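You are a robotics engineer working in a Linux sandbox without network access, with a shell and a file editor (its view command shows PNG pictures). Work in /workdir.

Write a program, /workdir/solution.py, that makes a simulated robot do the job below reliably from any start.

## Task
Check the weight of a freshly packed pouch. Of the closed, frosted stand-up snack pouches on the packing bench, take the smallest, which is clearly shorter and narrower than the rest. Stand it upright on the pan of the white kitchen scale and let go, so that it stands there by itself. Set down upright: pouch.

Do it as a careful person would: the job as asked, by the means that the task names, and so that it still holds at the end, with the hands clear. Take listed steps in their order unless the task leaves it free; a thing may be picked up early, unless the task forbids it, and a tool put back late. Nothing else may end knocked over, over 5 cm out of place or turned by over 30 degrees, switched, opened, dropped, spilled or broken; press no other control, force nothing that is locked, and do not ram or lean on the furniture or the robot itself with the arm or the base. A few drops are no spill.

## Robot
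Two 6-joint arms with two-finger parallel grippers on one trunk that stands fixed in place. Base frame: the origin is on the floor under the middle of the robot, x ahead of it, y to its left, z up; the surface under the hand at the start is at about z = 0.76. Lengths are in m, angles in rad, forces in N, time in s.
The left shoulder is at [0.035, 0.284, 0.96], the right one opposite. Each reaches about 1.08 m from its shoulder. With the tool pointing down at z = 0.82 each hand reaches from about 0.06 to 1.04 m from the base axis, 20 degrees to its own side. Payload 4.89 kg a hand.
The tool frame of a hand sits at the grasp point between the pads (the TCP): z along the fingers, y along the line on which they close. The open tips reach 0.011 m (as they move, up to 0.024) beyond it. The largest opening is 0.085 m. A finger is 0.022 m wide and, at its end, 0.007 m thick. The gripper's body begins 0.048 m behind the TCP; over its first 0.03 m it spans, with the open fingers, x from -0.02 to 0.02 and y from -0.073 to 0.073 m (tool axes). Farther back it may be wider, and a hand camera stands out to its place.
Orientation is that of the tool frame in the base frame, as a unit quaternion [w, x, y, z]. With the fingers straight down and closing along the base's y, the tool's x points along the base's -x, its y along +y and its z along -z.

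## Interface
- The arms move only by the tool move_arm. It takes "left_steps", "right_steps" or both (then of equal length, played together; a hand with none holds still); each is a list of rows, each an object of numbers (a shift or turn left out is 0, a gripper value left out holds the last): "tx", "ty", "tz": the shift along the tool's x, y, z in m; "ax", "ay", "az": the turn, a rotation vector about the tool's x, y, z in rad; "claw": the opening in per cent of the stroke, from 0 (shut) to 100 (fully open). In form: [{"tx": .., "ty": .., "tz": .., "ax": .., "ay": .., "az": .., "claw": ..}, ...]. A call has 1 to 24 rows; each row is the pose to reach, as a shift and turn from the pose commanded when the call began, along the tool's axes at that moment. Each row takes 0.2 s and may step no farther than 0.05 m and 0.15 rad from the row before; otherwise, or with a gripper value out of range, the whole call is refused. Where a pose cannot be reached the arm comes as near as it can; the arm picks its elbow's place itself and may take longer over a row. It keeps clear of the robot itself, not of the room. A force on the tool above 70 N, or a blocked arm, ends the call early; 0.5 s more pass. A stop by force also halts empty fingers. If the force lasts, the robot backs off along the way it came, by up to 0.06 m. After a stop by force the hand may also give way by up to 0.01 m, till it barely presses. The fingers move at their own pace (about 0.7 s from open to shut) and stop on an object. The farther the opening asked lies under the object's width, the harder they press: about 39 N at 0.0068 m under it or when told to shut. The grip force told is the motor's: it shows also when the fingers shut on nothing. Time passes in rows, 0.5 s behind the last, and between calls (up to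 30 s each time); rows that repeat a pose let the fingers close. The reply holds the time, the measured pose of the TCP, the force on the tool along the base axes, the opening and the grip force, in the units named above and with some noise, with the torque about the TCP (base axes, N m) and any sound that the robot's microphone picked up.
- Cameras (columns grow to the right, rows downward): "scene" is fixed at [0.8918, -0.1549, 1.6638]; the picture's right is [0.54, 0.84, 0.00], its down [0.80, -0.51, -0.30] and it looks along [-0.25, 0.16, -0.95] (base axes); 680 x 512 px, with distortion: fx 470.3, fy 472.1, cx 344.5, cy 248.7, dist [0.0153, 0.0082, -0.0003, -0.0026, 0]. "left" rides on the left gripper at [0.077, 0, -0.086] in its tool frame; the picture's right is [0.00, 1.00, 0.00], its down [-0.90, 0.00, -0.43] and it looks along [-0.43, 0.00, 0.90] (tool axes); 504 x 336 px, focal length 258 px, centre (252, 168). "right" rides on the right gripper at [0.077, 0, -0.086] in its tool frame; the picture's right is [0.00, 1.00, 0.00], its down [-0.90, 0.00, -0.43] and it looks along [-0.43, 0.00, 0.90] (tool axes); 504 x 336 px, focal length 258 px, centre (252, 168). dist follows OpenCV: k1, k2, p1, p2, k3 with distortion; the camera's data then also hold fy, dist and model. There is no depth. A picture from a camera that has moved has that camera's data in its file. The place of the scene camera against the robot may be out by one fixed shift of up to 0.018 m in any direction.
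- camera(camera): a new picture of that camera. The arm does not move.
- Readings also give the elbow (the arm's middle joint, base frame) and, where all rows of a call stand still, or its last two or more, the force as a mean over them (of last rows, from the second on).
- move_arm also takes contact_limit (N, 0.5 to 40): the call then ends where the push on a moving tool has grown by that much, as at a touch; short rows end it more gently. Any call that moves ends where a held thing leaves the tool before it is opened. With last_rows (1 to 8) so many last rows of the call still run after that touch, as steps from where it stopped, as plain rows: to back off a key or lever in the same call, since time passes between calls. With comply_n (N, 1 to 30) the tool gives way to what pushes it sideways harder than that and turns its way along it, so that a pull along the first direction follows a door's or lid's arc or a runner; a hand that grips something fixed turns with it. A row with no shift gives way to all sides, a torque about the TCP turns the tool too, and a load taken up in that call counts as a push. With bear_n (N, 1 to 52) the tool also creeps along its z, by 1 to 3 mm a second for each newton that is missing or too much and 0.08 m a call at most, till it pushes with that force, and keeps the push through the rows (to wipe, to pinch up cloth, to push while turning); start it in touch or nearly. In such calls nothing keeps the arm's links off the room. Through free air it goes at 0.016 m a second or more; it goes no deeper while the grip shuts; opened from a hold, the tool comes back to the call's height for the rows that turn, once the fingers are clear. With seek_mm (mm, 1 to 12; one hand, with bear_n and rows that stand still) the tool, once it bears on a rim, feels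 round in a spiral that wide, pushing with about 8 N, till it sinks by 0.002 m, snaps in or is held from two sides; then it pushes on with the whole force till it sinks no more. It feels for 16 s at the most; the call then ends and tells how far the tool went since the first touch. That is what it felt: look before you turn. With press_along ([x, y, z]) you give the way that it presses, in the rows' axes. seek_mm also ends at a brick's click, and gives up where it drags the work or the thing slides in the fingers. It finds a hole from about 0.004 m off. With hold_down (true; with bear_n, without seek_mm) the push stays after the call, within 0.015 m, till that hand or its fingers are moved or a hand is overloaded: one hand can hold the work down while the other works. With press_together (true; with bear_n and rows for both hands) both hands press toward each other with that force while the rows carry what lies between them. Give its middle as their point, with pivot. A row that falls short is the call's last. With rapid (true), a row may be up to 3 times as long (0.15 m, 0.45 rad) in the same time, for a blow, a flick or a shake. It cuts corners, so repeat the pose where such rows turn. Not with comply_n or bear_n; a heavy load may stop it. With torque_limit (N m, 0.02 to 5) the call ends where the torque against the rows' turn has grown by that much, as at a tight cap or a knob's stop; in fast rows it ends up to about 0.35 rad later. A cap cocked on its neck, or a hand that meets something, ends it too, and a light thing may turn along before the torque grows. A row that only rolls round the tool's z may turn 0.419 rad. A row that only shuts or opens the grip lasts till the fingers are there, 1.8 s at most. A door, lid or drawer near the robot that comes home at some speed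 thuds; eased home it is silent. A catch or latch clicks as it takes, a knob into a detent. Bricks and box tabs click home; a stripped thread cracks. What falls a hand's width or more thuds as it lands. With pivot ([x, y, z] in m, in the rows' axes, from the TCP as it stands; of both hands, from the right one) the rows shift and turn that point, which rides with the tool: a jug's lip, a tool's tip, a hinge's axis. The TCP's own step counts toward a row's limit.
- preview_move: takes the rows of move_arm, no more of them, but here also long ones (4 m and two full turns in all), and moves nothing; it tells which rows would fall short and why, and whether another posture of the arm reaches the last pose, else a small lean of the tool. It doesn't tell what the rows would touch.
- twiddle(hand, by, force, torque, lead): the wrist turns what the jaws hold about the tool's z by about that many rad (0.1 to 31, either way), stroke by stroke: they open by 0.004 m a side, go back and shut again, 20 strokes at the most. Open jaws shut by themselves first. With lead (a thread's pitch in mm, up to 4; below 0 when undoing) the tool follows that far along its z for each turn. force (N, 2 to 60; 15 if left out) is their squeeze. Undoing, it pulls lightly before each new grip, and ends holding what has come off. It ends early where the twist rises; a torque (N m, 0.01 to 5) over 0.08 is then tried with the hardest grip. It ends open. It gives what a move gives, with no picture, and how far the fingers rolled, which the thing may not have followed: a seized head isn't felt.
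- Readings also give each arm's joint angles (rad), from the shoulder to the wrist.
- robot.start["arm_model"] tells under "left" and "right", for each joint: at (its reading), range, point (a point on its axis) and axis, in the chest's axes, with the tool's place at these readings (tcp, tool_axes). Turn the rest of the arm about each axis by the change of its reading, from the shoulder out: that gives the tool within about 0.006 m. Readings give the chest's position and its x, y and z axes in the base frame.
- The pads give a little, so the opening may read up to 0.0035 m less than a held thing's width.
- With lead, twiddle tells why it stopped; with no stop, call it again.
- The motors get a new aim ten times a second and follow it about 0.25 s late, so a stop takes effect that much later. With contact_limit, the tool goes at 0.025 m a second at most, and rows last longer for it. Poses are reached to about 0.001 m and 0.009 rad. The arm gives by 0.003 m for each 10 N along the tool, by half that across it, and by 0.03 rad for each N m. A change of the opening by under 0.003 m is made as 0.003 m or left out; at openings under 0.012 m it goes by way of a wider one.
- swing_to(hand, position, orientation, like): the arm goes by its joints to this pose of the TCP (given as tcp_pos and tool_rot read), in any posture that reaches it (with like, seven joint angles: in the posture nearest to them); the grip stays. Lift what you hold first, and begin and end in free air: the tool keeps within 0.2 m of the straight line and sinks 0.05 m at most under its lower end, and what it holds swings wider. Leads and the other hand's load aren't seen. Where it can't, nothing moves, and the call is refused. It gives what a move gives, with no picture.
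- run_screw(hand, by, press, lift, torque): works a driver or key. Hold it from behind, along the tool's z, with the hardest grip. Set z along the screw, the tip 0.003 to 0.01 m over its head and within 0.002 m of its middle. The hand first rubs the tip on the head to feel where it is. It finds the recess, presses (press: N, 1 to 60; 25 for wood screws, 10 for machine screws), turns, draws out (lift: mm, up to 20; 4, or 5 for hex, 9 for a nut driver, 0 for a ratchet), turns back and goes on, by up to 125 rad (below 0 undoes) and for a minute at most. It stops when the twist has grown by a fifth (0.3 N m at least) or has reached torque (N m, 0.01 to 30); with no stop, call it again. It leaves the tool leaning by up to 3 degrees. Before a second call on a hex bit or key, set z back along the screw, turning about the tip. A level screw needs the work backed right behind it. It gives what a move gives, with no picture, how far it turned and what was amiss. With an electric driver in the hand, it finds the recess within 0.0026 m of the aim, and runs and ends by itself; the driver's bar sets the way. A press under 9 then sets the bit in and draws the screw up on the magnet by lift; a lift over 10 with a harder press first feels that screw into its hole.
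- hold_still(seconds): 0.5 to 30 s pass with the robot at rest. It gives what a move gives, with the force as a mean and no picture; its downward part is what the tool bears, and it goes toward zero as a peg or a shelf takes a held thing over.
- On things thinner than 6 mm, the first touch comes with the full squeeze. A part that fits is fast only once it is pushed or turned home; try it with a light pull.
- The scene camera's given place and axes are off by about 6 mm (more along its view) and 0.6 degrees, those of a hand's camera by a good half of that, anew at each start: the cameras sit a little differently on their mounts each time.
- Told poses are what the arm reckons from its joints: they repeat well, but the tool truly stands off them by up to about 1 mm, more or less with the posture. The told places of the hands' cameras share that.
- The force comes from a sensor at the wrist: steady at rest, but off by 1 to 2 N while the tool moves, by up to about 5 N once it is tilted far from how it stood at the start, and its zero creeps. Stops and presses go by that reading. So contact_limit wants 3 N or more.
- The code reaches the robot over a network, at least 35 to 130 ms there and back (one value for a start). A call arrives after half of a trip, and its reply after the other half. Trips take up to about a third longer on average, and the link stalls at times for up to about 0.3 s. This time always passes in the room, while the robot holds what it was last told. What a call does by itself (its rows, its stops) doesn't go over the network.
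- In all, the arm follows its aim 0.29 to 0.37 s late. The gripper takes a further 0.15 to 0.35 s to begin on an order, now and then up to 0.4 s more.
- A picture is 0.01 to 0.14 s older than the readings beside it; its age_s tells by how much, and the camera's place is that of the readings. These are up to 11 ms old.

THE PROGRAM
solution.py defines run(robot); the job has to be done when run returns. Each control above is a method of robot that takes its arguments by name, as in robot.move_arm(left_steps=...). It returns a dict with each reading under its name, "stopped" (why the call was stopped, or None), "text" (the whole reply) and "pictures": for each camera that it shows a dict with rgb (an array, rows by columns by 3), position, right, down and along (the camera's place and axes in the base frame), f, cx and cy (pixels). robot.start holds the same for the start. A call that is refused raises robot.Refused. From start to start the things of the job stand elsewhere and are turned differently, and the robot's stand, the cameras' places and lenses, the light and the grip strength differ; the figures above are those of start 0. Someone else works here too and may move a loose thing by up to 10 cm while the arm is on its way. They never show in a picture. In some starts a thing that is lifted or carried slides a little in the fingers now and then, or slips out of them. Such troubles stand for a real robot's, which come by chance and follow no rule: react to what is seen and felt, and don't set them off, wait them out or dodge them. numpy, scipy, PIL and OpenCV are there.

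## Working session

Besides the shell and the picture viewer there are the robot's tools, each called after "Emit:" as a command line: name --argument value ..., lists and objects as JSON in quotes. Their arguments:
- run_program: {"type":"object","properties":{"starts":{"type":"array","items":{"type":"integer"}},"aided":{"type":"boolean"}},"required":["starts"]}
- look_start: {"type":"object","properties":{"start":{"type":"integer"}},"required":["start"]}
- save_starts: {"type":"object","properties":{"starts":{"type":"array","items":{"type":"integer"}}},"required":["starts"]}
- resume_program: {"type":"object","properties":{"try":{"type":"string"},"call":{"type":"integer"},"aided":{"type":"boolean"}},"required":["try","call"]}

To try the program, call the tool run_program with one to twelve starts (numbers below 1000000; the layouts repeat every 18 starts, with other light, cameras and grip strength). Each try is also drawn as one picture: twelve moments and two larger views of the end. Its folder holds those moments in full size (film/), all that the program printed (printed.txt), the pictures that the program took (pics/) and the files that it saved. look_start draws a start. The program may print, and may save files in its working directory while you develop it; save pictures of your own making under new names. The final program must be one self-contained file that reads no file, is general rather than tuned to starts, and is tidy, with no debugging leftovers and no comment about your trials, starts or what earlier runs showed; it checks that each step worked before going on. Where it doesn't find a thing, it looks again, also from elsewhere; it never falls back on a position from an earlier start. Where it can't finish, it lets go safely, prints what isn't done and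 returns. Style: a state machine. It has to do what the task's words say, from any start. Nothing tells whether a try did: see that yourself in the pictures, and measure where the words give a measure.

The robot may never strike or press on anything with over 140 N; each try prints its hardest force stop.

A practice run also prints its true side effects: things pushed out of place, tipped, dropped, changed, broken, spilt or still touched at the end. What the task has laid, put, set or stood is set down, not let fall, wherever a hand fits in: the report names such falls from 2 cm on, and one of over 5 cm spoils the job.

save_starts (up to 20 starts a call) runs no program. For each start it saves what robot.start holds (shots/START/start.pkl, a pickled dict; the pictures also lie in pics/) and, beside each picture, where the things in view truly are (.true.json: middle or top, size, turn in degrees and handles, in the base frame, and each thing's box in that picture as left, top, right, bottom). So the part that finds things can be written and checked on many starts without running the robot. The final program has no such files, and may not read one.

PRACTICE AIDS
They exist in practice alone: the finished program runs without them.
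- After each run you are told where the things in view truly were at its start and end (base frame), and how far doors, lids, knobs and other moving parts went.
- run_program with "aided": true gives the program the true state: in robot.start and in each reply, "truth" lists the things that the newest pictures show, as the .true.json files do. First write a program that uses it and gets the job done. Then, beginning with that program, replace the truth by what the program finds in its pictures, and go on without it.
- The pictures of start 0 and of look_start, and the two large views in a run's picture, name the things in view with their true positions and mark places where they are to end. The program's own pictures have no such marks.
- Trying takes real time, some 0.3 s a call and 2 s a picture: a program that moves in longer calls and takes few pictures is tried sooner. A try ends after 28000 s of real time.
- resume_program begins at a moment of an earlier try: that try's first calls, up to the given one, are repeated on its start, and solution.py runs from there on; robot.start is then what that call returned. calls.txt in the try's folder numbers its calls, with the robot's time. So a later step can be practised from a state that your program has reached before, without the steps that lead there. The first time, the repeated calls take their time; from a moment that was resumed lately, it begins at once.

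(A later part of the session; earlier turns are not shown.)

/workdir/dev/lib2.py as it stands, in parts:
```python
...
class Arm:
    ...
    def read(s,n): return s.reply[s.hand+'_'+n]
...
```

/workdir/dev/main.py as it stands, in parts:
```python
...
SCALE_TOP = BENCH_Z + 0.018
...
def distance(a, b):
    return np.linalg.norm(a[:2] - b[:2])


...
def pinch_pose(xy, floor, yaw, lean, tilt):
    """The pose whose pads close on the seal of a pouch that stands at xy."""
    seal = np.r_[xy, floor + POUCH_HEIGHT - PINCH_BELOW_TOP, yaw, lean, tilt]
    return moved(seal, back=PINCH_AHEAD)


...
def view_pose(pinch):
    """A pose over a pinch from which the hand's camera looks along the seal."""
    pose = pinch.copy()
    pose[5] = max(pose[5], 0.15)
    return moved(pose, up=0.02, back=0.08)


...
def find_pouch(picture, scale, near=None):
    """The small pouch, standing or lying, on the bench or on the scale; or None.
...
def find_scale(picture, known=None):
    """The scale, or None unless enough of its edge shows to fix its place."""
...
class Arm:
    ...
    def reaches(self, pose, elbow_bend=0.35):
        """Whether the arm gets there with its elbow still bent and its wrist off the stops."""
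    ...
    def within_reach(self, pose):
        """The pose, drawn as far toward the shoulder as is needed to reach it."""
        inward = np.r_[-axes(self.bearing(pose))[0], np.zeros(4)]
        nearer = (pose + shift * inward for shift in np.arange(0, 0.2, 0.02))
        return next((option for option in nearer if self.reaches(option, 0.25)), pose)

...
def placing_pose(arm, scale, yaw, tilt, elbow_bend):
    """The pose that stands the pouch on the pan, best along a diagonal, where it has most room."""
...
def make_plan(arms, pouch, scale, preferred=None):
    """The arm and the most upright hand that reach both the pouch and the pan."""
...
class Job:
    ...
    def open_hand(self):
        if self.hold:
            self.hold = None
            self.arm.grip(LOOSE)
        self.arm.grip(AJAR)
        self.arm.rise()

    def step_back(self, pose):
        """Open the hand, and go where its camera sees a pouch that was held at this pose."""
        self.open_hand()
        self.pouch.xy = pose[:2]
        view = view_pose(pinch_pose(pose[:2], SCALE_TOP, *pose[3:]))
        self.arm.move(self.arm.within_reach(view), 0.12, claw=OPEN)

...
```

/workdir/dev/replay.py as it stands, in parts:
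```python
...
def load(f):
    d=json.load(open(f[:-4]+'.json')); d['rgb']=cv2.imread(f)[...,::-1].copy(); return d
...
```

View /tmp/m.png

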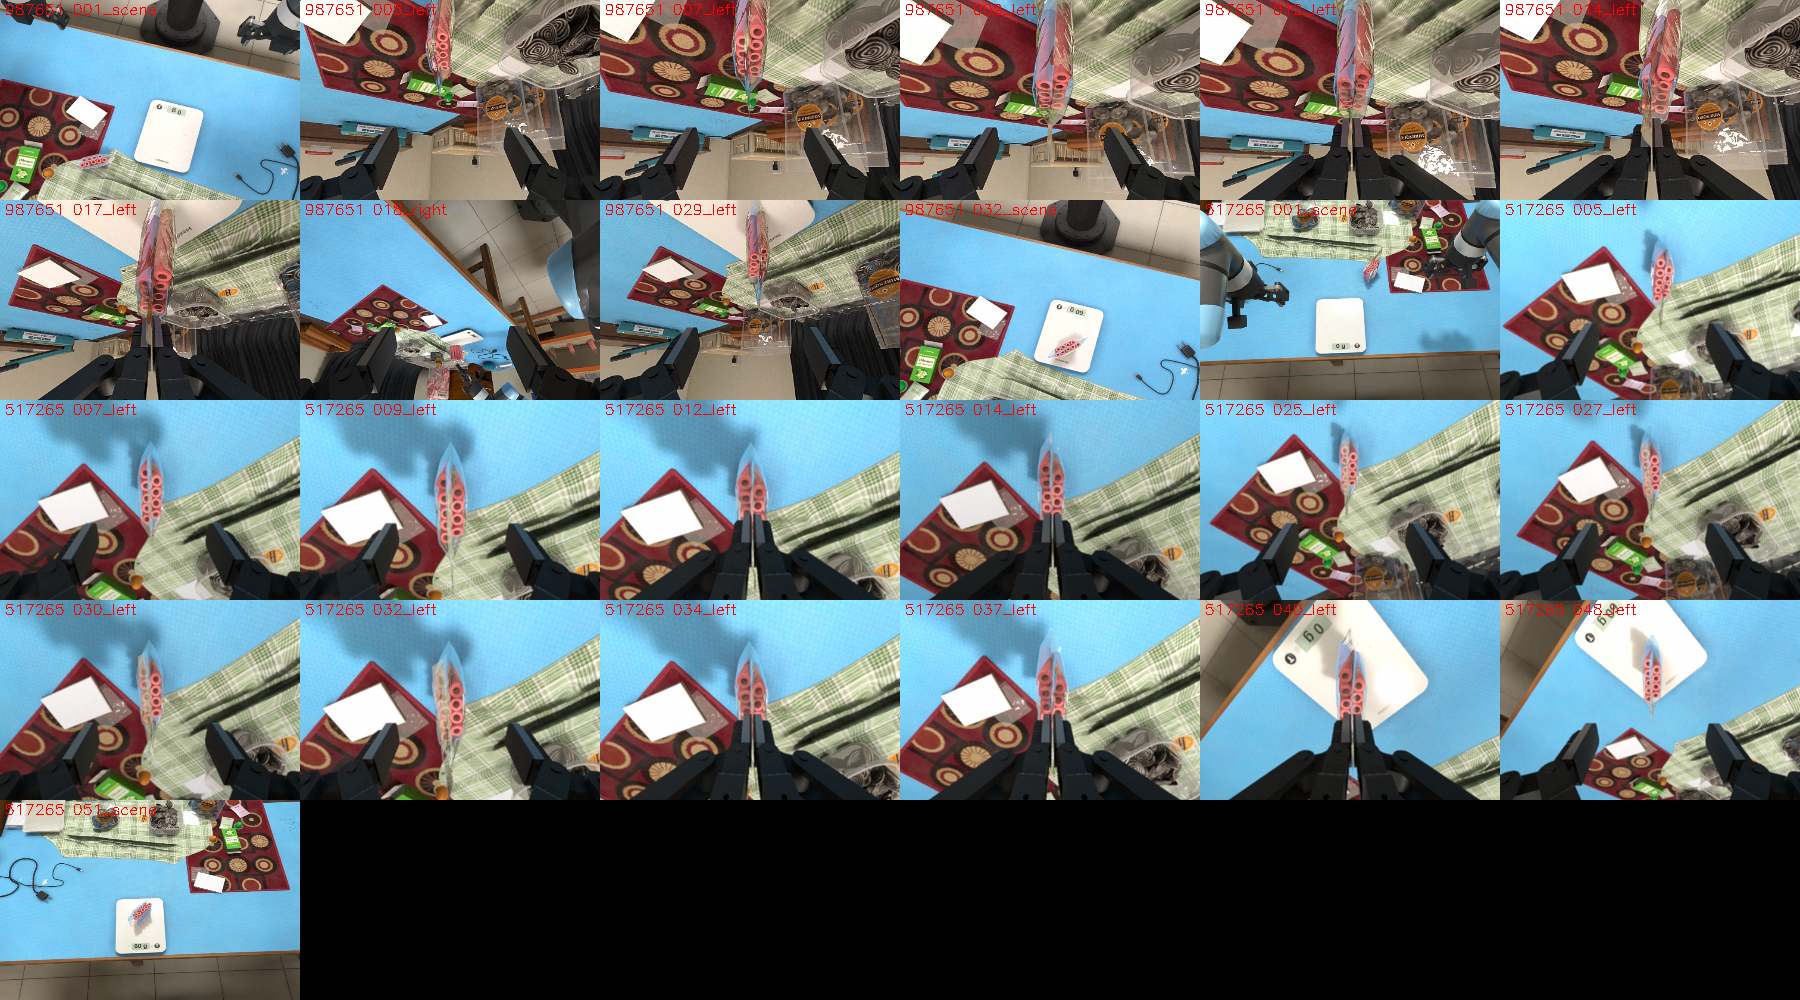

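View /workdir/runs/028_start987651/film.png

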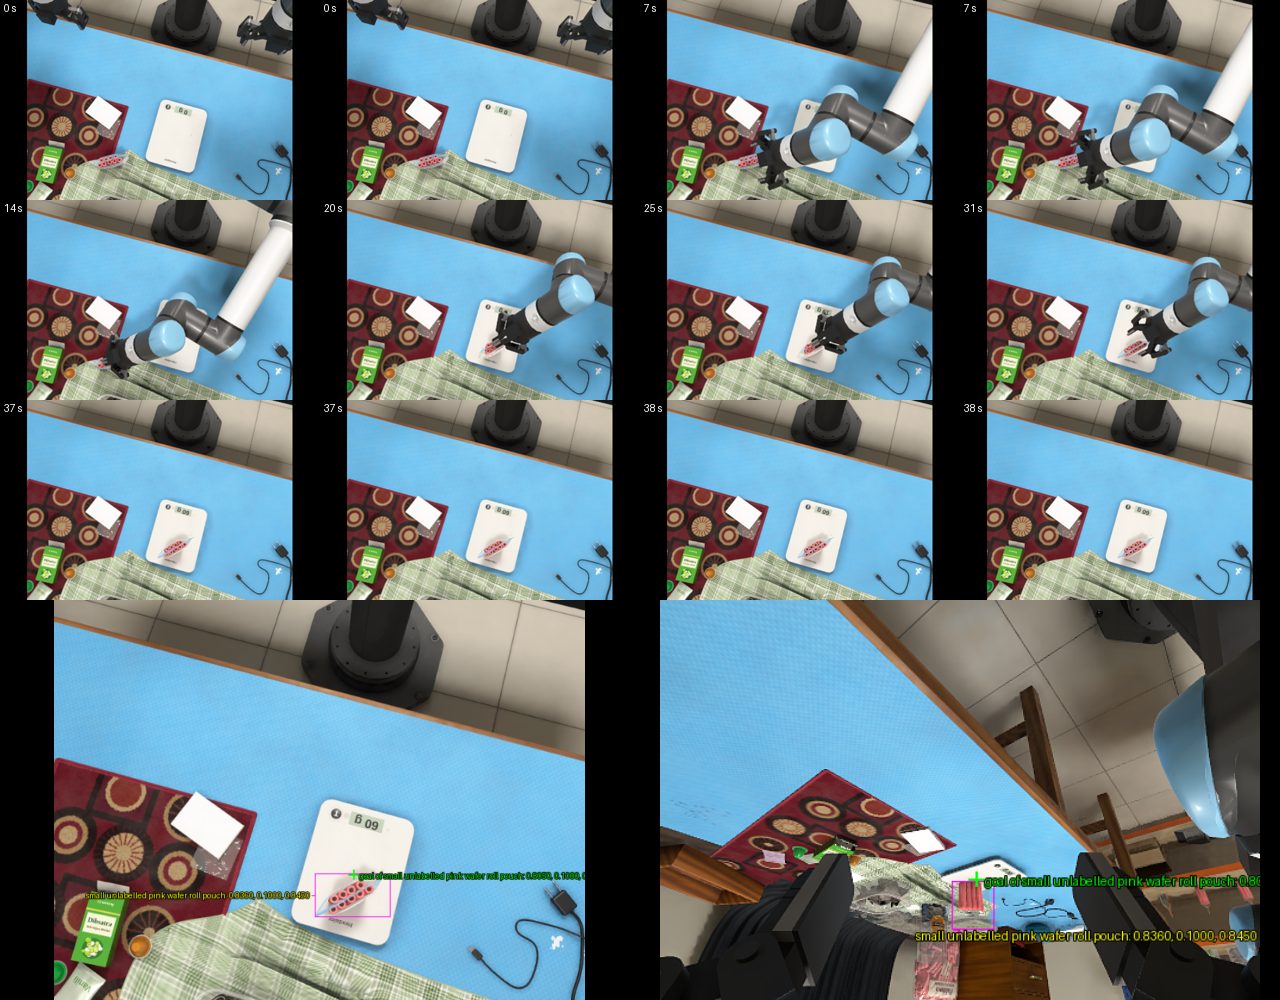

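```bash
cd /workdir && cp dev/main.py dev/main_v3.py && python3 - <<'E'
s=open('dev/main.py').read()
a='''        """Open the hand, and go where its camera sees a pouch that was held at this pose."""
        self.open_hand()
        self.pouch.xy = pose[:2]
        view = view_pose(pinch_pose(pose[:2], SCALE_TOP, *pose[3:]))
'''
b='''        """Open the hand, and go where its camera looks down on a pouch that was held at this pose."""
        self.open_hand()
        self.pouch.xy = pose[:2]
        view = view_pose(pinch_pose(pose[:2], SCALE_TOP, pose[3], 0.0, 0.0))
'''
assert a in s
open('dev/main.py','w').write(s.replace(a,b))
E
cat > /tmp/r.py <<'E'
import sys,pickle,numpy as np,json,glob
sys.path.insert(0,'dev')
from main import *
class R: pass
for k in range(18):
    r=R(); r.start=pickle.load(open(f'shots/{k}/start.pkl','rb')); arms=[Arm(r,h) for h in('right','left')]
    pic=r.start['pictures']['scene']; sc=find_scale(pic); p=find_pouch(pic,sc)
    if not p: print(k,'hidden'); continue
    pl=make_plan(arms,p,sc); out=[]
    for xy,yaw in ((p.xy,pl.yaw),(sc.pan,placing_pose(pl.arm,sc,pl.yaw,pl.tilt,0.25)[3])):
        v=view_pose(pinch_pose(xy,SCALE_TOP,yaw,0.,0.)); w=pl.arm.within_reach(v); out.append((round(distance(v,w)*1e3),bool(pl.arm.reaches(w,0.25))))
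    print(k,pl.arm.hand,round(np.degrees(pl.tilt)),out)
E
python3 /tmp/r.py; cat dev/main.py dev/harness.py > solution.py
```

```text
0 right 0 [(0, True), (0, True)]
1 left 0 [(0, True), (0, True)]
2 right 0 [(0, True), (0, True)]
3 left 0 [(0, True), (0, True)]
4 left 0 [(0, True), (0, True)]
5 right 10 [(20, True), (0, True)]
6 right 0 [(0, True), (0, True)]
7 right 15 [(0, True), (20, True)]
8 right 0 [(0, True), (0, True)]
9 right 10 [(60, True), (20, True)]
10 left 0 [(0, True), (0, True)]
11 left 0 [(0, True), (0, True)]
12 right 0 [(0, True), (0, True)]
13 right 0 [(0, True), (0, True)]
14 right 15 [(0, True), (20, True)]
15 left 0 [(0, True), (0, True)]
16 left 0 [(0, True), (0, True)]
17 left 0 [(0, True), (0, True)]
```

Emit:
run_program --starts '[987651,126,131,139,140]' --aided true

```text
start 987651: the program ran to its end; ended at 62 s after 47 calls; force stops 0; side effects: none; picture: runs/029_start987651/film.png
truly, at the start (base frame, m): small unlabelled pink wafer roll pouch middle [0.926, -0.084, 0.83], turned 120.0 degrees; kitchen scale pan top [0.805, 0.1, 0.778], turned -90.0 degrees; memo pad middle [0.779, -0.17, 0.764], turned -110.0 degrees; clear wrapper middle [0.821, -0.14, 0.76], its own corners [[0.788, -0.101, 0.76], [0.78, -0.17, 0.76], [0.855, -0.178, 0.76], [0.862, -0.109, 0.76]], 100% lying open; kitchen scale tare button middle [0.701, 0.045, 0.779], slid to -0.0 (shut 0.0, open 0.002); tea carton flap middle [0.927, -0.288, 0.768], turned to 52.0 degrees (shut 0.0, open 88.0); kitchen scale middle [0.787, 0.1, 0.769], turned -90.0 degrees; mains lead plug middle [0.737, 0.453, 0.767], turned -128.0 degrees
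truly, at the end (base frame, m): small unlabelled pink wafer roll pouch middle [0.81, 0.096, 0.845]; kitchen scale pan top [0.805, 0.1, 0.778], turned -90.0 degrees
truly, parts that move: kitchen scale tare button slides from 0 (shut) to 2 (open) mm: -0 at the start, -0 to -0 on the way, -0 at the end; tea carton flap turns from 0 (shut) to 88 (open) degrees: 52 at the start, 52 to 52 on the way, 52 at the end
TRACE SEARCH ap L0,40 pi li ca lo re in ap L pi li ca lo re in co END [ 5. -4. 67.]

start 126: the program ran to its end; ended at 55 s after 40 calls; force stops 0; side effects: none; picture: runs/029_start126/film.png
truly, at the start (base frame, m): small unlabelled pink wafer roll pouch middle [0.908, -0.149, 0.828], turned -125.0 degrees; kitchen scale pan top [0.69, 0.1, 0.778], turned -90.0 degrees; memo pad middle [0.779, -0.17, 0.764], turned -110.0 degrees; clear wrapper middle [0.821, -0.14, 0.76], its own corners [[0.788, -0.101, 0.76], [0.78, -0.17, 0.76], [0.855, -0.178, 0.76], [0.862, -0.109, 0.76]], 100% lying open; kitchen scale middle [0.672, 0.1, 0.769], turned -90.0 degrees; mains lead plug middle [0.737, 0.453, 0.767], turned -128.0 degrees; kitchen scale tare button middle [0.586, 0.045, 0.779], slid to -0.0 (shut 0.0, open 0.002); tea carton flap middle [0.927, -0.288, 0.768], turned to 52.0 degrees (shut 0.0, open 88.0); charging cable tip middle [0.864, 0.334, 0.763], turned -122.0 degrees; tea carton middle [0.993, -0.284, 0.772], turned 94.0 degrees; foil tea packet middle [0.995, -0.283, 0.77], turned 94.0 degrees
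truly, at the end (base frame, m): small unlabelled pink wafer roll pouch middle [0.696, 0.102, 0.845]; kitchen scale pan top [0.69, 0.1, 0.778], turned -90.0 degrees
truly, parts that move: kitchen scale tare button slides from 0 (shut) to 2 (open) mm: -0 at the start, -0 to -0 on the way, -0 at the end; tea carton flap turns from 0 (shut) to 88 (open) degrees: 52 at the start, 52 to 52 on the way, 52 at the end
TRACE SEARCH ap R0,5 pi li <SLIP z0.938> RECOVER ap R0,5 pi li ca lo re in co END [ 6.  2. 67.]

start 131: the program ran to its end; ended at 62 s after 45 calls; force stops 0; side effects: none; picture: runs/029_start131/film.png
truly, at the start (base frame, m): small unlabelled pink wafer roll pouch middle [0.921, -0.118, 0.828], turned -23.0 degrees; kitchen scale pan top [0.631, 0.1, 0.778], turned -90.0 degrees; kitchen scale middle [0.613, 0.1, 0.769], turned -90.0 degrees; kitchen scale tare button middle [0.527, 0.045, 0.779], slid to -0.0 (shut 0.0, open 0.002); memo pad middle [0.729, -0.17, 0.764], turned -110.0 degrees; clear wrapper middle [0.771, -0.14, 0.76], its own corners [[0.738, -0.101, 0.76], [0.73, -0.17, 0.76], [0.805, -0.178, 0.76], [0.812, -0.109, 0.76]], 100% lying open; charging cable tip middle [0.814, 0.334, 0.763], turned -122.0 degrees; mains lead plug middle [0.687, 0.453, 0.767], turned -128.0 degrees; tea carton flap middle [0.877, -0.288, 0.768], turned to 52.0 degrees (shut 0.0, open 88.0)
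truly, at the end (base frame, m): small unlabelled pink wafer roll pouch middle [0.62, 0.11, 0.845]; kitchen scale pan top [0.631, 0.1, 0.778], turned -90.0 degrees
truly, parts that move: kitchen scale tare button slides from 0 (shut) to 2 (open) mm: -0 at the start, -0 to -0 on the way, -0 at the end; tea carton flap turns from 0 (shut) to 88 (open) degrees: 52 at the start, 52 to 52 on the way, 52 at the end
TRACE SEARCH ap R0,10 pi li ca lo re in ap R pi li ca lo re in co END [-11.  10.  67.]

start 139: the program ran to its end; ended at 39 s after 24 calls; force stops 0; side effects: none; picture: runs/029_start139/film.png
truly, at the start (base frame, m): small unlabelled pink wafer roll pouch middle [0.861, -0.363, 0.828], turned 11.0 degrees; kitchen scale pan top [0.561, 0.1, 0.778], turned -90.0 degrees; memo pad middle [0.679, -0.17, 0.764], turned -110.0 degrees; kitchen scale middle [0.543, 0.1, 0.769], turned -90.0 degrees; kitchen scale tare button middle [0.457, 0.045, 0.779], slid to -0.0 (shut 0.0, open 0.002); clear wrapper middle [0.721, -0.139, 0.76], its own corners [[0.688, -0.101, 0.76], [0.68, -0.17, 0.76], [0.755, -0.178, 0.76], [0.762, -0.109, 0.76]], 100% lying open; tea carton flap middle [0.827, -0.288, 0.768], turned to 52.0 degrees (shut 0.0, open 88.0); foil tea packet middle [0.895, -0.283, 0.77], turned 94.0 degrees; tea carton middle [0.893, -0.283, 0.772], turned 94.0 degrees
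truly, at the end (base frame, m): small unlabelled pink wafer roll pouch middle [0.551, 0.09, 0.845]; kitchen scale pan top [0.561, 0.1, 0.778], turned -90.0 degrees
truly, parts that move: kitchen scale tare button slides from 0 (shut) to 2 (open) mm: -0 at the start, -0 to -0 on the way, -0 at the end; tea carton flap turns from 0 (shut) to 88 (open) degrees: 52 at the start, 52 to 52 on the way, 52 at the end
TRACE SEARCH ap R pi li ca {2,2/-3,6} lo re in co END [-10. -10.  67.]

start 140: the program ran to its end; ended at 45 s after 28 calls; force stops 0; side effects: none; picture: runs/029_start140/film.png
truly, at the start (base frame, m): small unlabelled pink wafer roll pouch middle [0.743, -0.267, 0.828], turned 27.0 degrees; kitchen scale pan top [0.648, 0.286, 0.778], turned -90.0 degrees; kitchen scale middle [0.63, 0.286, 0.769], turned -90.0 degrees; charging cable tip middle [0.764, 0.384, 0.763], turned -122.0 degrees; kitchen scale tare button middle [0.544, 0.231, 0.779], slid to -0.0 (shut 0.0, open 0.002); mains lead plug middle [0.637, 0.503, 0.767], turned -128.0 degrees; memo pad middle [0.679, -0.12, 0.764], turned -110.0 degrees; charging cable middle [0.724, 0.566, 0.763]; tea carton flap middle [0.827, -0.238, 0.768], turned to 52.0 degrees (shut 0.0, open 88.0); clear wrapper middle [0.721, -0.09, 0.76], its own corners [[0.688, -0.051, 0.76], [0.68, -0.12, 0.76], [0.755, -0.128, 0.76], [0.762, -0.059, 0.76]], 100% lying open; spiral biscuit middle [0.987, 0.316, 0.827], turned -95.0 degrees; spiral biscuit middle [0.993, 0.304, 0.825], turned -82.0 degrees; open pouch middle [1.017, 0.286, 0.856]; mains lead middle [0.734, 0.606, 0.763]; spiral biscuit middle [0.997, 0.32, 0.81], turned -99.0 degrees; spiral biscuit middle [1.018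, 0.289, 0.84], turned -82.0 degrees
truly, at the end (base frame, m): small unlabelled pink wafer roll pouch middle [0.652, 0.287, 0.845]; kitchen scale pan top [0.648, 0.286, 0.778], turned -90.0 degrees
truly, parts that move: kitchen scale tare button slides from 0 (shut) to 2 (open) mm: -0 at the start, -0 to -0 on the way, -0 at the end; tea carton flap turns from 0 (shut) to 88 (open) degrees: 52 at the start, 52 to 52 on the way, 52 at the end
TRACE SEARCH ap R0,15 pi li ca lo re in co END [ 4.  1. 67.]
```

```bash
cd /workdir && cp dev/main.py solution.py && grep -c "harness\|_Spy\|truth" solution.py; tail -4 solution.py; md5sum solution.py
```

```text
0


def run(robot):
    Job(robot).run()
355ffce7f6e302098bea125616cba43b  solution.py
```

Emit:
run_program --starts '[2016,2017,2018,2019,2020,2021,2022,2023,2024]'

```text
start 2016: the program ran to its end; ended at 40 s after 25 calls; force stops 0; side effects: none; picture: runs/030_start2016/film.png
truly, at the start (base frame, m): small unlabelled pink wafer roll pouch middle [0.908, -0.149, 0.828], turned -125.0 degrees; kitchen scale pan top [0.69, 0.1, 0.778], turned -90.0 degrees; kitchen scale middle [0.672, 0.1, 0.769], turned -90.0 degrees; kitchen scale tare button middle [0.586, 0.045, 0.779], slid to -0.0 (shut 0.0, open 0.002); memo pad middle [0.779, -0.17, 0.764], turned -110.0 degrees; tea carton flap middle [0.927, -0.288, 0.768], turned to 52.0 degrees (shut 0.0, open 88.0); clear wrapper middle [0.821, -0.14, 0.76], its own corners [[0.788, -0.101, 0.76], [0.78, -0.17, 0.76], [0.855, -0.178, 0.76], [0.862, -0.109, 0.76]], 100% lying open; mains lead plug middle [0.737, 0.453, 0.767], turned -128.0 degrees; charging cable tip middle [0.864, 0.334, 0.763], turned -122.0 degrees
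truly, at the end (base frame, m): small unlabelled pink wafer roll pouch middle [0.692, 0.1, 0.845]; kitchen scale pan top [0.69, 0.1, 0.778], turned -90.0 degrees
truly, parts that move: kitchen scale tare button slides from 0 (shut) to 2 (open) mm: -0 at the start, -0 to -0 on the way, -0 at the end; tea carton flap turns from 0 (shut) to 88 (open) degrees: 52 at the start, 52 to 52 on the way, 52 at the end
Done: the small pouch stands on the scale's pan.

start 2017: the program ran to its end; ended at 40 s after 25 calls; force stops 0; side effects: none; picture: runs/030_start2017/film.png
truly, at the start (base frame, m): small unlabelled pink wafer roll pouch middle [0.732, -0.026, 0.827], turned 151.0 degrees; kitchen scale pan top [0.698, 0.185, 0.778], turned -90.0 degrees; mains lead plug middle [0.687, 0.453, 0.767], turned -128.0 degrees; kitchen scale middle [0.68, 0.185, 0.769], turned -90.0 degrees; kitchen scale tare button middle [0.594, 0.13, 0.779], slid to -0.0 (shut 0.0, open 0.002); charging cable tip middle [0.814, 0.334, 0.763], turned -122.0 degrees; memo pad middle [0.729, -0.17, 0.764], turned -110.0 degrees; charging cable middle [0.774, 0.516, 0.763]; clear wrapper middle [0.771, -0.14, 0.76], its own corners [[0.738, -0.101, 0.76], [0.73, -0.17, 0.76], [0.805, -0.178, 0.76], [0.812, -0.109, 0.76]], 100% lying open; mains lead middle [0.784, 0.556, 0.763]; mains lead connector middle [0.697, 0.671, 0.766], turned 90.0 degrees
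truly, at the end (base frame, m): small unlabelled pink wafer roll pouch middle [0.702, 0.191, 0.845]; kitchen scale pan top [0.698, 0.185, 0.778], turned -90.0 degrees
truly, parts that move: kitchen scale tare button slides from 0 (shut) to 2 (open) mm: -0 at the start, -0 to -0 on the way, -0 at the end
Done: the small pouch stands on the scale's pan.

start 2018: the program ran to its end; ended at 53 s after 39 calls; force stops 0; side effects: none; picture: runs/030_start2018/film.png
truly, at the start (base frame, m): small unlabelled pink wafer roll pouch middle [0.795, -0.104, 0.827], turned 9.0 degrees; kitchen scale pan top [0.692, 0.05, 0.778], turned -90.0 degrees; memo pad middle [0.779, -0.22, 0.764], turned -110.0 degrees; kitchen scale middle [0.674, 0.05, 0.769], turned -90.0 degrees; kitchen scale tare button middle [0.588, -0.005, 0.779], slid to -0.0 (shut 0.0, open 0.002); clear wrapper middle [0.821, -0.19, 0.76], its own corners [[0.788, -0.151, 0.76], [0.78, -0.22, 0.76], [0.855, -0.228, 0.76], [0.862, -0.159, 0.76]], 100% lying open; mains lead plug middle [0.737, 0.403, 0.767], turned -128.0 degrees; charging cable tip middle [0.864, 0.284, 0.763], turned -122.0 degrees; tea carton flap middle [0.927, -0.338, 0.768], turned to 52.0 degrees (shut 0.0, open 88.0); charging cable middle [0.824, 0.466, 0.763]
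truly, at the end (base frame, m): small unlabelled pink wafer roll pouch middle [0.688, 0.04, 0.845]; kitchen scale pan top [0.692, 0.05, 0.778], turned -90.0 degrees
truly, parts that move: kitchen scale tare button slides from 0 (shut) to 2 (open) mm: -0 at the start, -0 to -0 on the way, -0 at the end; tea carton flap turns from 0 (shut) to 88 (open) degrees: 52 at the start, 52 to 52 on the way, 52 at the end
LIFT: stopped in row 7 (right hand): the held thing left the tool; the commanded pose is now the measured one
Done: the small pouch stands on the scale's pan.

start 2019: the program ran to its end; ended at 37 s after 25 calls; force stops 0; side effects: none; picture: runs/030_start2019/film.png
truly, at the start (base frame, m): small unlabelled pink wafer roll pouch middle [0.769, -0.017, 0.827], turned 165.0 degrees; kitchen scale pan top [0.566, 0.05, 0.778], turned -90.0 degrees; memo pad middle [0.729, -0.22, 0.764], turned -110.0 degrees; clear wrapper middle [0.771, -0.19, 0.76], its own corners [[0.738, -0.151, 0.76], [0.73, -0.22, 0.76], [0.805, -0.228, 0.76], [0.812, -0.159, 0.76]], 100% lying open; kitchen scale tare button middle [0.462, -0.005, 0.779], slid to -0.0 (shut 0.0, open 0.002); mains lead plug middle [0.687, 0.403, 0.767], turned -128.0 degrees; kitchen scale middle [0.548, 0.05, 0.769], turned -90.0 degrees; charging cable tip middle [0.814, 0.284, 0.763], turned -122.0 degrees; charging cable middle [0.774, 0.466, 0.763]; tea carton flap middle [0.877, -0.338, 0.768], turned to 52.0 degrees (shut 0.0, open 88.0); mains lead middle [0.784, 0.506, 0.763]
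truly, at the end (base frame, m): small unlabelled pink wafer roll pouch middle [0.561, 0.055, 0.845]; kitchen scale pan top [0.566, 0.05, 0.778], turned -90.0 degrees
truly, parts that move: kitchen scale tare button slides from 0 (shut) to 2 (open) mm: -0 at the start, -0 to -0 on the way, -0 at the end; tea carton flap turns from 0 (shut) to 88 (open) degrees: 52 at the start, 52 to 52 on the way, 52 at the end
Done: the small pouch stands on the scale's pan.

start 2020: the program ran to its end; ended at 37 s after 25 calls; force stops 0; side effects: none; picture: runs/030_start2020/film.png
truly, at the start (base frame, m): small unlabelled pink wafer roll pouch middle [0.693, -0.062, 0.827], turned 129.0 degrees; kitchen scale pan top [0.698, 0.122, 0.778], turned -90.0 degrees; mains lead plug middle [0.687, 0.403, 0.767], turned -128.0 degrees; memo pad middle [0.729, -0.22, 0.764], turned -110.0 degrees; charging cable tip middle [0.814, 0.284, 0.763], turned -122.0 degrees; kitchen scale middle [0.68, 0.122, 0.769], turned -90.0 degrees; charging cable middle [0.774, 0.466, 0.763]; clear wrapper middle [0.771, -0.19, 0.76], its own corners [[0.738, -0.151, 0.76], [0.73, -0.22, 0.76], [0.805, -0.228, 0.76], [0.812, -0.159, 0.76]], 100% lying open; kitchen scale tare button middle [0.594, 0.067, 0.779], slid to -0.0 (shut 0.0, open 0.002); mains lead middle [0.784, 0.506, 0.763]; mains lead connector middle [0.697, 0.621, 0.766], turned 90.0 degrees
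truly, at the end (base frame, m): small unlabelled pink wafer roll pouch middle [0.701, 0.118, 0.845]; kitchen scale pan top [0.698, 0.122, 0.778], turned -90.0 degrees
truly, parts that move: kitchen scale tare button slides from 0 (shut) to 2 (open) mm: -0 at the start, -0 to -0 on the way, -0 at the end
Done: the small pouch stands on the scale's pan.

start 2021: the program ran to its end; ended at 39 s after 25 calls; force stops 0; side effects: none; picture: runs/030_start2021/film.png
truly, at the start (base frame, m): small unlabelled pink wafer roll pouch middle [0.921, -0.118, 0.828], turned -23.0 degrees; kitchen scale pan top [0.631, 0.1, 0.778], turned -90.0 degrees; kitchen scale middle [0.613, 0.1, 0.769], turned -90.0 degrees; charging cable tip middle [0.814, 0.334, 0.763], turned -122.0 degrees; mains lead plug middle [0.687, 0.453, 0.767], turned -128.0 degrees; kitchen scale tare button middle [0.527, 0.045, 0.779], slid to -0.0 (shut 0.0, open 0.002); memo pad middle [0.729, -0.17, 0.764], turned -110.0 degrees; clear wrapper middle [0.771, -0.14, 0.76], its own corners [[0.738, -0.101, 0.76], [0.73, -0.17, 0.76], [0.805, -0.178, 0.76], [0.812, -0.109, 0.76]], 100% lying open; charging cable middle [0.774, 0.516, 0.763]; spiral biscuit middle [1.037, 0.266, 0.827], turned -95.0 degrees; spiral biscuit middle [1.043, 0.254, 0.825], turned -82.0 degrees; open pouch middle [1.067, 0.236, 0.856]; spiral biscuit middle [1.047, 0.27, 0.81], turned -99.0 degrees; spiral biscuit middle [1.049, 0.229, 0.81], turned 111.0 degrees; spiral biscuit middle [1.068, 0.239, 0.84], turned -82.0 degrees; spiral biscuit middle [1.041, 0.223, 0.795], turned -65.0 degrees
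truly, at the end (base frame, m): small unlabelled pink wafer roll pouch middle [0.621, 0.11, 0.845]; kitchen scale pan top [0.631, 0.1, 0.778], turned -90.0 degrees
truly, parts that move: kitchen scale tare button slides from 0 (shut) to 2 (open) mm: -0 at the start, -0 to -0 on the way, -0 at the end; tea carton flap turns from 0 (shut) to 88 (open) degrees: 52 at the start, 52 to 52 on the way, 52 at the end
Done: the small pouch stands on the scale's pan.

start 2022: the program ran to its end; ended at 78 s after 61 calls; force stops 0; side effects: none; picture: runs/030_start2022/film.png
truly, at the start (base frame, m): small unlabelled pink wafer roll pouch middle [0.777, -0.033, 0.827], turned 76.0 degrees; kitchen scale pan top [0.698, 0.149, 0.778], turned -90.0 degrees; kitchen scale tare button middle [0.594, 0.094, 0.779], slid to -0.0 (shut 0.0, open 0.002); kitchen scale middle [0.68, 0.149, 0.769], turned -90.0 degrees; memo pad middle [0.729, -0.22, 0.764], turned -110.0 degrees; clear wrapper middle [0.771, -0.19, 0.76], its own corners [[0.738, -0.151, 0.76], [0.73, -0.22, 0.76], [0.805, -0.228, 0.76], [0.812, -0.159, 0.76]], 100% lying open; mains lead plug middle [0.687, 0.403, 0.767], turned -128.0 degrees; charging cable tip middle [0.814, 0.284, 0.763], turned -122.0 degrees; charging cable middle [0.774, 0.466, 0.763]
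truly, at the end (base frame, m): small unlabelled pink wafer roll pouch middle [0.69, 0.139, 0.845]; kitchen scale pan top [0.698, 0.149, 0.778], turned -90.0 degrees
truly, parts that move: kitchen scale tare button slides from 0 (shut) to 2 (open) mm: -0 at the start, -0 to -0 on the way, -0 at the end
CARRY: stopped in row 7 (right hand): the held thing left the tool; the commanded pose is now the measured one
Done: the small pouch stands on the scale's pan.

start 2023: the program ran to its end; ended at 43 s after 28 calls; force stops 0; side effects: none; picture: runs/030_start2023/film.png
truly, at the start (base frame, m): small unlabelled pink wafer roll pouch middle [0.81, -0.289, 0.828], turned 6.0 degrees; kitchen scale pan top [0.698, 0.247, 0.778], turned -90.0 degrees; kitchen scale tare button middle [0.594, 0.192, 0.779], slid to -0.0 (shut 0.0, open 0.002); memo pad middle [0.729, -0.12, 0.764], turned -110.0 degrees; kitchen scale middle [0.68, 0.247, 0.769], turned -90.0 degrees; tea carton flap middle [0.877, -0.238, 0.768], turned to 52.0 degrees (shut 0.0, open 88.0); clear wrapper middle [0.771, -0.09, 0.76], its own corners [[0.738, -0.051, 0.76], [0.73, -0.12, 0.76], [0.805, -0.128, 0.76], [0.812, -0.059, 0.76]], 100% lying open; tea carton middle [0.943, -0.234, 0.772], turned 94.0 degrees; foil tea packet middle [0.945, -0.233, 0.77], turned 94.0 degrees; jelly cup middle [0.955, -0.164, 0.772], turned -90.0 degrees
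truly, at the end (base frame, m): small unlabelled pink wafer roll pouch middle [0.704, 0.256, 0.845]; kitchen scale pan top [0.698, 0.247, 0.778], turned -90.0 degrees
truly, parts that move: kitchen scale tare button slides from 0 (shut) to 2 (open) mm: -0 at the start, -0 to -0 on the way, -0 at the end; tea carton flap turns from 0 (shut) to 88 (open) degrees: 52 at the start, 52 to 52 on the way, 52 at the end
Done: the small pouch stands on the scale's pan.

start 2024: the program ran to its end; ended at 38 s after 27 calls; force stops 0; side effects: none; picture: runs/030_start2024/film.png
truly, at the start (base frame, m): small unlabelled pink wafer roll pouch middle [0.761, 0.019, 0.827], turned -155.0 degrees; kitchen scale pan top [0.549, 0.1, 0.778], turned -90.0 degrees; mains lead plug middle [0.687, 0.453, 0.767], turned -128.0 degrees; memo pad middle [0.729, -0.17, 0.764], turned -110.0 degrees; charging cable tip middle [0.814, 0.334, 0.763], turned -122.0 degrees; kitchen scale middle [0.531, 0.1, 0.769], turned -90.0 degrees; clear wrapper middle [0.771, -0.14, 0.76], its own corners [[0.738, -0.101, 0.76], [0.73, -0.17, 0.76], [0.805, -0.178, 0.76], [0.812, -0.109, 0.76]], 100% lying open; kitchen scale tare button middle [0.445, 0.045, 0.779], slid to -0.0 (shut 0.0, open 0.002); charging cable middle [0.774, 0.516, 0.763]; mains lead middle [0.784, 0.556, 0.763]; tea carton flap middle [0.877, -0.288, 0.768], turned to 52.0 degrees (shut 0.0, open 88.0); mains lead connector middle [0.697, 0.671, 0.766], turned 90.0 degrees
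truly, at the end (base frame, m): small unlabelled pink wafer roll pouch middle [0.541, 0.098, 0.845]; kitchen scale pan top [0.549, 0.1, 0.778], turned -90.0 degrees
truly, parts that move: kitchen scale tare button slides from 0 (shut) to 2 (open) mm: -0 at the start, -0 to -0 on the way, -0 at the end; tea carton flap turns from 0 (shut) to 88 (open) degrees: 52 at the start, 52 to 52 on the way, 52 at the end
Done: the small pouch stands on the scale's pan.
```

Emit:
run_program --starts '[2025,2026,2027,2028,2029,2030,2031,2032,2033]'

```text
start 2025: the program ran to its end; ended at 40 s after 25 calls; force stops 0; side effects: none; picture: runs/031_start2025/film.png
truly, at the start (base frame, m): small unlabelled pink wafer roll pouch middle [0.926, -0.084, 0.83], turned 120.0 degrees; kitchen scale pan top [0.805, 0.1, 0.778], turned -90.0 degrees; memo pad middle [0.779, -0.17, 0.764], turned -110.0 degrees; kitchen scale tare button middle [0.701, 0.045, 0.779], slid to -0.0 (shut 0.0, open 0.002); tea carton flap middle [0.927, -0.288, 0.768], turned to 52.0 degrees (shut 0.0, open 88.0); clear wrapper middle [0.821, -0.14, 0.76], its own corners [[0.788, -0.101, 0.76], [0.78, -0.17, 0.76], [0.855, -0.178, 0.76], [0.862, -0.109, 0.76]], 100% lying open; kitchen scale middle [0.787, 0.1, 0.769], turned -90.0 degrees; tea carton middle [0.993, -0.284, 0.772], turned 94.0 degrees; foil tea packet middle [0.995, -0.283, 0.77], turned 94.0 degrees
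truly, at the end (base frame, m): small unlabelled pink wafer roll pouch middle [0.809, 0.096, 0.845]; kitchen scale pan top [0.805, 0.1, 0.778], turned -90.0 degrees
truly, parts that move: kitchen scale tare button slides from 0 (shut) to 2 (open) mm: -0 at the start, -0 to -0 on the way, -0 at the end; tea carton flap turns from 0 (shut) to 88 (open) degrees: 52 at the start, 52 to 52 on the way, 52 at the end
Done: the small pouch stands on the scale's pan.

start 2026: the program ran to its end; ended at 91 s after 72 calls; force stops 0; side effects: none; picture: runs/031_start2026/film.png
truly, at the start (base frame, m): small unlabelled pink wafer roll pouch middle [0.801, 0.096, 0.828], turned 7.0 degrees; kitchen scale pan top [0.698, 0.233, 0.778], turned -90.0 degrees; memo pad middle [0.729, -0.17, 0.764], turned -110.0 degrees; clear wrapper middle [0.771, -0.14, 0.76], its own corners [[0.738, -0.101, 0.76], [0.73, -0.17, 0.76], [0.805, -0.178, 0.76], [0.812, -0.109, 0.76]], 100% lying open; kitchen scale tare button middle [0.594, 0.178, 0.779], slid to -0.0 (shut 0.0, open 0.002); mains lead plug middle [0.687, 0.453, 0.767], turned -128.0 degrees; kitchen scale middle [0.68, 0.233, 0.769], turned -90.0 degrees; jelly cup middle [0.955, -0.214, 0.772], turned -90.0 degrees; charging cable middle [0.774, 0.516, 0.763]
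truly, at the end (base frame, m): small unlabelled pink wafer roll pouch middle [0.693, 0.228, 0.845]; kitchen scale pan top [0.698, 0.233, 0.778], turned -90.0 degrees
truly, parts that move: kitchen scale tare button slides from 0 (shut) to 2 (open) mm: -0 at the start, -0 to -0 on the way, -0 at the end
LIFT: stopped in row 7 (left hand): the held thing left the tool; the commanded pose is now the measured one
LIFT: stopped in row 7 (left hand): the held thing left the tool; the commanded pose is now the measured one
Done: the small pouch stands on the scale's pan.

start 2027: the program ran to its end; ended at 36 s after 25 calls; force stops 0; side effects: none; picture: runs/031_start2027/film.png
truly, at the start (base frame, m): small unlabelled pink wafer roll pouch middle [0.777, 0.055, 0.827], turned 139.0 degrees; kitchen scale pan top [0.748, 0.228, 0.778], turned -90.0 degrees; kitchen scale middle [0.73, 0.228, 0.769], turned -90.0 degrees; mains lead plug middle [0.737, 0.503, 0.767], turned -128.0 degrees; kitchen scale tare button middle [0.644, 0.173, 0.779], slid to -0.0 (shut 0.0, open 0.002); memo pad middle [0.779, -0.12, 0.764], turned -110.0 degrees; charging cable tip middle [0.864, 0.384, 0.763], turned -122.0 degrees; clear wrapper middle [0.821, -0.09, 0.76], its own corners [[0.788, -0.051, 0.76], [0.78, -0.12, 0.76], [0.855, -0.128, 0.76], [0.862, -0.059, 0.76]], 100% lying open; charging cable middle [0.824, 0.566, 0.763]; mains lead middle [0.834, 0.606, 0.763]; mains lead connector middle [0.747, 0.721, 0.766], turned 90.0 degrees
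truly, at the end (base frame, m): small unlabelled pink wafer roll pouch middle [0.74, 0.231, 0.845]; kitchen scale pan top [0.748, 0.228, 0.778], turned -90.0 degrees
truly, parts that move: kitchen scale tare button slides from 0 (shut) to 2 (open) mm: -0 at the start, -0 to -0 on the way, -0 at the end; tea carton flap turns from 0 (shut) to 88 (open) degrees: 52 at the start, 52 to 52 on the way, 52 at the end
Done: the small pouch stands on the scale's pan.

start 2028: the program ran to its end; ended at 61 s after 46 calls; force stops 0; side effects: none; picture: runs/031_start2028/film.png
truly, at the start (base frame, m): small unlabelled pink wafer roll pouch middle [0.813, 0.0, 0.827], turned -168.0 degrees; kitchen scale pan top [0.58, 0.1, 0.778], turned -90.0 degrees; kitchen scale middle [0.562, 0.1, 0.769], turned -90.0 degrees; mains lead plug middle [0.737, 0.453, 0.767], turned -128.0 degrees; kitchen scale tare button middle [0.476, 0.045, 0.779], slid to -0.0 (shut 0.0, open 0.002); charging cable tip middle [0.864, 0.334, 0.763], turned -122.0 degrees; memo pad middle [0.779, -0.17, 0.764], turned -110.0 degrees; clear wrapper middle [0.821, -0.139, 0.76], its own corners [[0.788, -0.101, 0.76], [0.78, -0.17, 0.76], [0.855, -0.178, 0.76], [0.862, -0.109, 0.76]], 100% lying open; charging cable middle [0.824, 0.516, 0.763]
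truly, at the end (base frame, m): small unlabelled pink wafer roll pouch middle [0.582, 0.103, 0.845]; kitchen scale pan top [0.58, 0.1, 0.778], turned -90.0 degrees
truly, parts that move: kitchen scale tare button slides from 0 (shut) to 2 (open) mm: -0 at the start, -0 to -0 on the way, -0 at the end
LOWER: stopped in row 5 (right hand): the held thing left the tool; the commanded pose is now the measured one
Done: the small pouch stands on the scale's pan.

start 2029: the program ran to its end; ended at 44 s after 28 calls; force stops 0; side effects: none; picture: runs/031_start2029/film.png
truly, at the start (base frame, m): small unlabelled pink wafer roll pouch middle [0.861, -0.364, 0.828], turned 11.0 degrees; kitchen scale pan top [0.561, 0.1, 0.778], turned -90.0 degrees; kitchen scale middle [0.543, 0.1, 0.769], turned -90.0 degrees; kitchen scale tare button middle [0.457, 0.045, 0.779], slid to -0.0 (shut 0.0, open 0.002); memo pad middle [0.679, -0.17, 0.764], turned -110.0 degrees; clear wrapper middle [0.721, -0.14, 0.76], its own corners [[0.688, -0.101, 0.76], [0.68, -0.17, 0.76], [0.755, -0.178, 0.76], [0.762, -0.109, 0.76]], 100% lying open; tea carton flap middle [0.827, -0.288, 0.768], turned to 52.0 degrees (shut 0.0, open 88.0); charging cable tip middle [0.764, 0.334, 0.763], turned -122.0 degrees
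truly, at the end (base frame, m): small unlabelled pink wafer roll pouch middle [0.563, 0.097, 0.845]; kitchen scale pan top [0.561, 0.1, 0.778], turned -90.0 degrees
truly, parts that move: kitchen scale tare button slides from 0 (shut) to 2 (open) mm: -0 at the start, -0 to -0 on the way, -0 at the end; tea carton flap turns from 0 (shut) to 88 (open) degrees: 52 at the start, 52 to 52 on the way, 52 at the end
Done: the small pouch stands on the scale's pan.

start 2030: the program ran to its end; ended at 44 s after 28 calls; force stops 0; side effects: none; picture: runs/031_start2030/film.png
truly, at the start (base frame, m): small unlabelled pink wafer roll pouch middle [0.743, -0.267, 0.828], turned 27.0 degrees; kitchen scale pan top [0.648, 0.286, 0.778], turned -90.0 degrees; memo pad middle [0.679, -0.12, 0.764], turned -110.0 degrees; clear wrapper middle [0.721, -0.09, 0.76], its own corners [[0.688, -0.051, 0.76], [0.68, -0.12, 0.76], [0.755, -0.128, 0.76], [0.762, -0.059, 0.76]], 100% lying open; kitchen scale tare button middle [0.544, 0.231, 0.779], slid to -0.0 (shut 0.0, open 0.002); kitchen scale middle [0.63, 0.286, 0.769], turned -90.0 degrees; tea carton flap middle [0.827, -0.238, 0.768], turned to 52.0 degrees (shut 0.0, open 88.0); tea carton middle [0.893, -0.234, 0.772], turned 94.0 degrees; foil tea packet middle [0.895, -0.233, 0.77], turned 94.0 degrees; charging cable tip middle [0.764, 0.384, 0.763], turned -122.0 degrees; jelly cup middle [0.905, -0.164, 0.772], turned -90.0 degrees; mains lead plug middle [0.637, 0.503, 0.767], turned -128.0 degrees; jelly cup middle [0.981, -0.285, 0.772], turned -90.0 degrees; spiral biscuit middle [0.957, -0.013, 0.777], turned 137.0 degrees; spiral biscuit middle [0.952, 0.013, 0.791], turned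 128.0 degrees; spiral biscuit middle [0.987, 0.316, 0.827], turned -95.0 degrees
truly, at the end (base frame, m): small unlabelled pink wafer roll pouch middle [0.645, 0.282, 0.845]; kitchen scale pan top [0.648, 0.286, 0.778], turned -90.0 degrees
truly, parts that move: kitchen scale tare button slides from 0 (shut) to 2 (open) mm: -0 at the start, -0 to -0 on the way, -0 at the end; tea carton flap turns from 0 (shut) to 88 (open) degrees: 52 at the start, 52 to 52 on the way, 52 at the end
Done: the small pouch stands on the scale's pan.

start 2031: the program ran to its end; ended at 34 s after 24 calls; force stops 0; side effects: none; picture: runs/031_start2031/film.png
truly, at the start (base frame, m): small unlabelled pink wafer roll pouch middle [0.773, 0.009, 0.828], turned 172.0 degrees; kitchen scale pan top [0.605, 0.1, 0.778], turned -90.0 degrees; mains lead plug middle [0.687, 0.453, 0.767], turned -128.0 degrees; kitchen scale tare button middle [0.501, 0.045, 0.779], slid to -0.0 (shut 0.0, open 0.002); memo pad middle [0.729, -0.17, 0.764], turned -110.0 degrees; charging cable tip middle [0.814, 0.334, 0.763], turned -122.0 degrees; charging cable middle [0.774, 0.516, 0.763]; clear wrapper middle [0.771, -0.14, 0.76], its own corners [[0.738, -0.101, 0.76], [0.73, -0.17, 0.76], [0.805, -0.178, 0.76], [0.812, -0.109, 0.76]], 100% lying open; kitchen scale middle [0.587, 0.1, 0.769], turned -90.0 degrees; mains lead middle [0.784, 0.556, 0.763]; mains lead connector middle [0.697, 0.671, 0.766], turned 90.0 degrees
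truly, at the end (base frame, m): small unlabelled pink wafer roll pouch middle [0.607, 0.099, 0.845]; kitchen scale pan top [0.605, 0.1, 0.778], turned -90.0 degrees
truly, parts that move: kitchen scale tare button slides from 0 (shut) to 2 (open) mm: -0 at the start, -0 to -0 on the way, -0 at the end; tea carton flap turns from 0 (shut) to 88 (open) degrees: 52 at the start, 52 to 52 on the way, 52 at the end
Done: the small pouch stands on the scale's pan.

start 2032: the program ran to its end; ended at 36 s after 24 calls; force stops 0; side effects: none; picture: runs/031_start2032/film.png
truly, at the start (base frame, m): small unlabelled pink wafer roll pouch middle [0.797, -0.03, 0.827], turned 89.0 degrees; kitchen scale pan top [0.614, 0.05, 0.778], turned -90.0 degrees; mains lead plug middle [0.737, 0.403, 0.767], turned -128.0 degrees; charging cable tip middle [0.864, 0.284, 0.763], turned -122.0 degrees; charging cable middle [0.824, 0.466, 0.763]; mains lead middle [0.834, 0.506, 0.763]; kitchen scale tare button middle [0.51, -0.005, 0.779], slid to -0.0 (shut 0.0, open 0.002); mains lead connector middle [0.747, 0.621, 0.766], turned 90.0 degrees; kitchen scale middle [0.596, 0.05, 0.769], turned -90.0 degrees; memo pad middle [0.779, -0.22, 0.764], turned -110.0 degrees
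truly, at the end (base frame, m): small unlabelled pink wafer roll pouch middle [0.616, 0.041, 0.845]; kitchen scale pan top [0.614, 0.05, 0.778], turned -90.0 degrees
truly, parts that move: kitchen scale tare button slides from 0 (shut) to 2 (open) mm: -0 at the start, -0 to -0 on the way, -0 at the end
Done: the small pouch stands on the scale's pan.

start 2033: the program ran to its end; ended at 40 s after 25 calls; force stops 0; side effects: none; picture: runs/031_start2033/film.png
truly, at the start (base frame, m): small unlabelled pink wafer roll pouch middle [0.777, 0.028, 0.827], turned -39.0 degrees; kitchen scale pan top [0.568, 0.15, 0.778], turned -90.0 degrees; memo pad middle [0.729, -0.12, 0.764], turned -110.0 degrees; clear wrapper middle [0.771, -0.09, 0.76], its own corners [[0.738, -0.051, 0.76], [0.73, -0.12, 0.76], [0.805, -0.128, 0.76], [0.812, -0.059, 0.76]], 100% lying open; tea carton flap middle [0.877, -0.238, 0.768], turned to 52.0 degrees (shut 0.0, open 88.0); tea carton middle [0.943, -0.234, 0.772], turned 94.0 degrees; foil tea packet middle [0.945, -0.233, 0.77], turned 94.0 degrees; jelly cup middle [0.955, -0.164, 0.772], turned -90.0 degrees; mains lead plug middle [0.687, 0.503, 0.767], turned -128.0 degrees; kitchen scale middle [0.55, 0.15, 0.769], turned -90.0 degrees; charging cable tip middle [0.814, 0.384, 0.763], turned -122.0 degrees; kitchen scale tare button middle [0.464, 0.095, 0.779], slid to -0.0 (shut 0.0, open 0.002); charging cable middle [0.774, 0.566, 0.763]; jelly cup middle [1.031, -0.285, 0.772], turned -90.0 degrees
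truly, at the end (base frame, m): small unlabelled pink wafer roll pouch middle [0.559, 0.159, 0.845]; kitchen scale pan top [0.568, 0.15, 0.778], turned -90.0 degrees
truly, parts that move: tea carton flap turns from 0 (shut) to 88 (open) degrees: 52 at the start, 52 to 52 on the way, 52 at the end; kitchen scale tare button slides from 0 (shut) to 2 (open) mm: -0 at the start, -0 to -0 on the way, -0 at the end
Done: the small pouch stands on the scale's pan.
```

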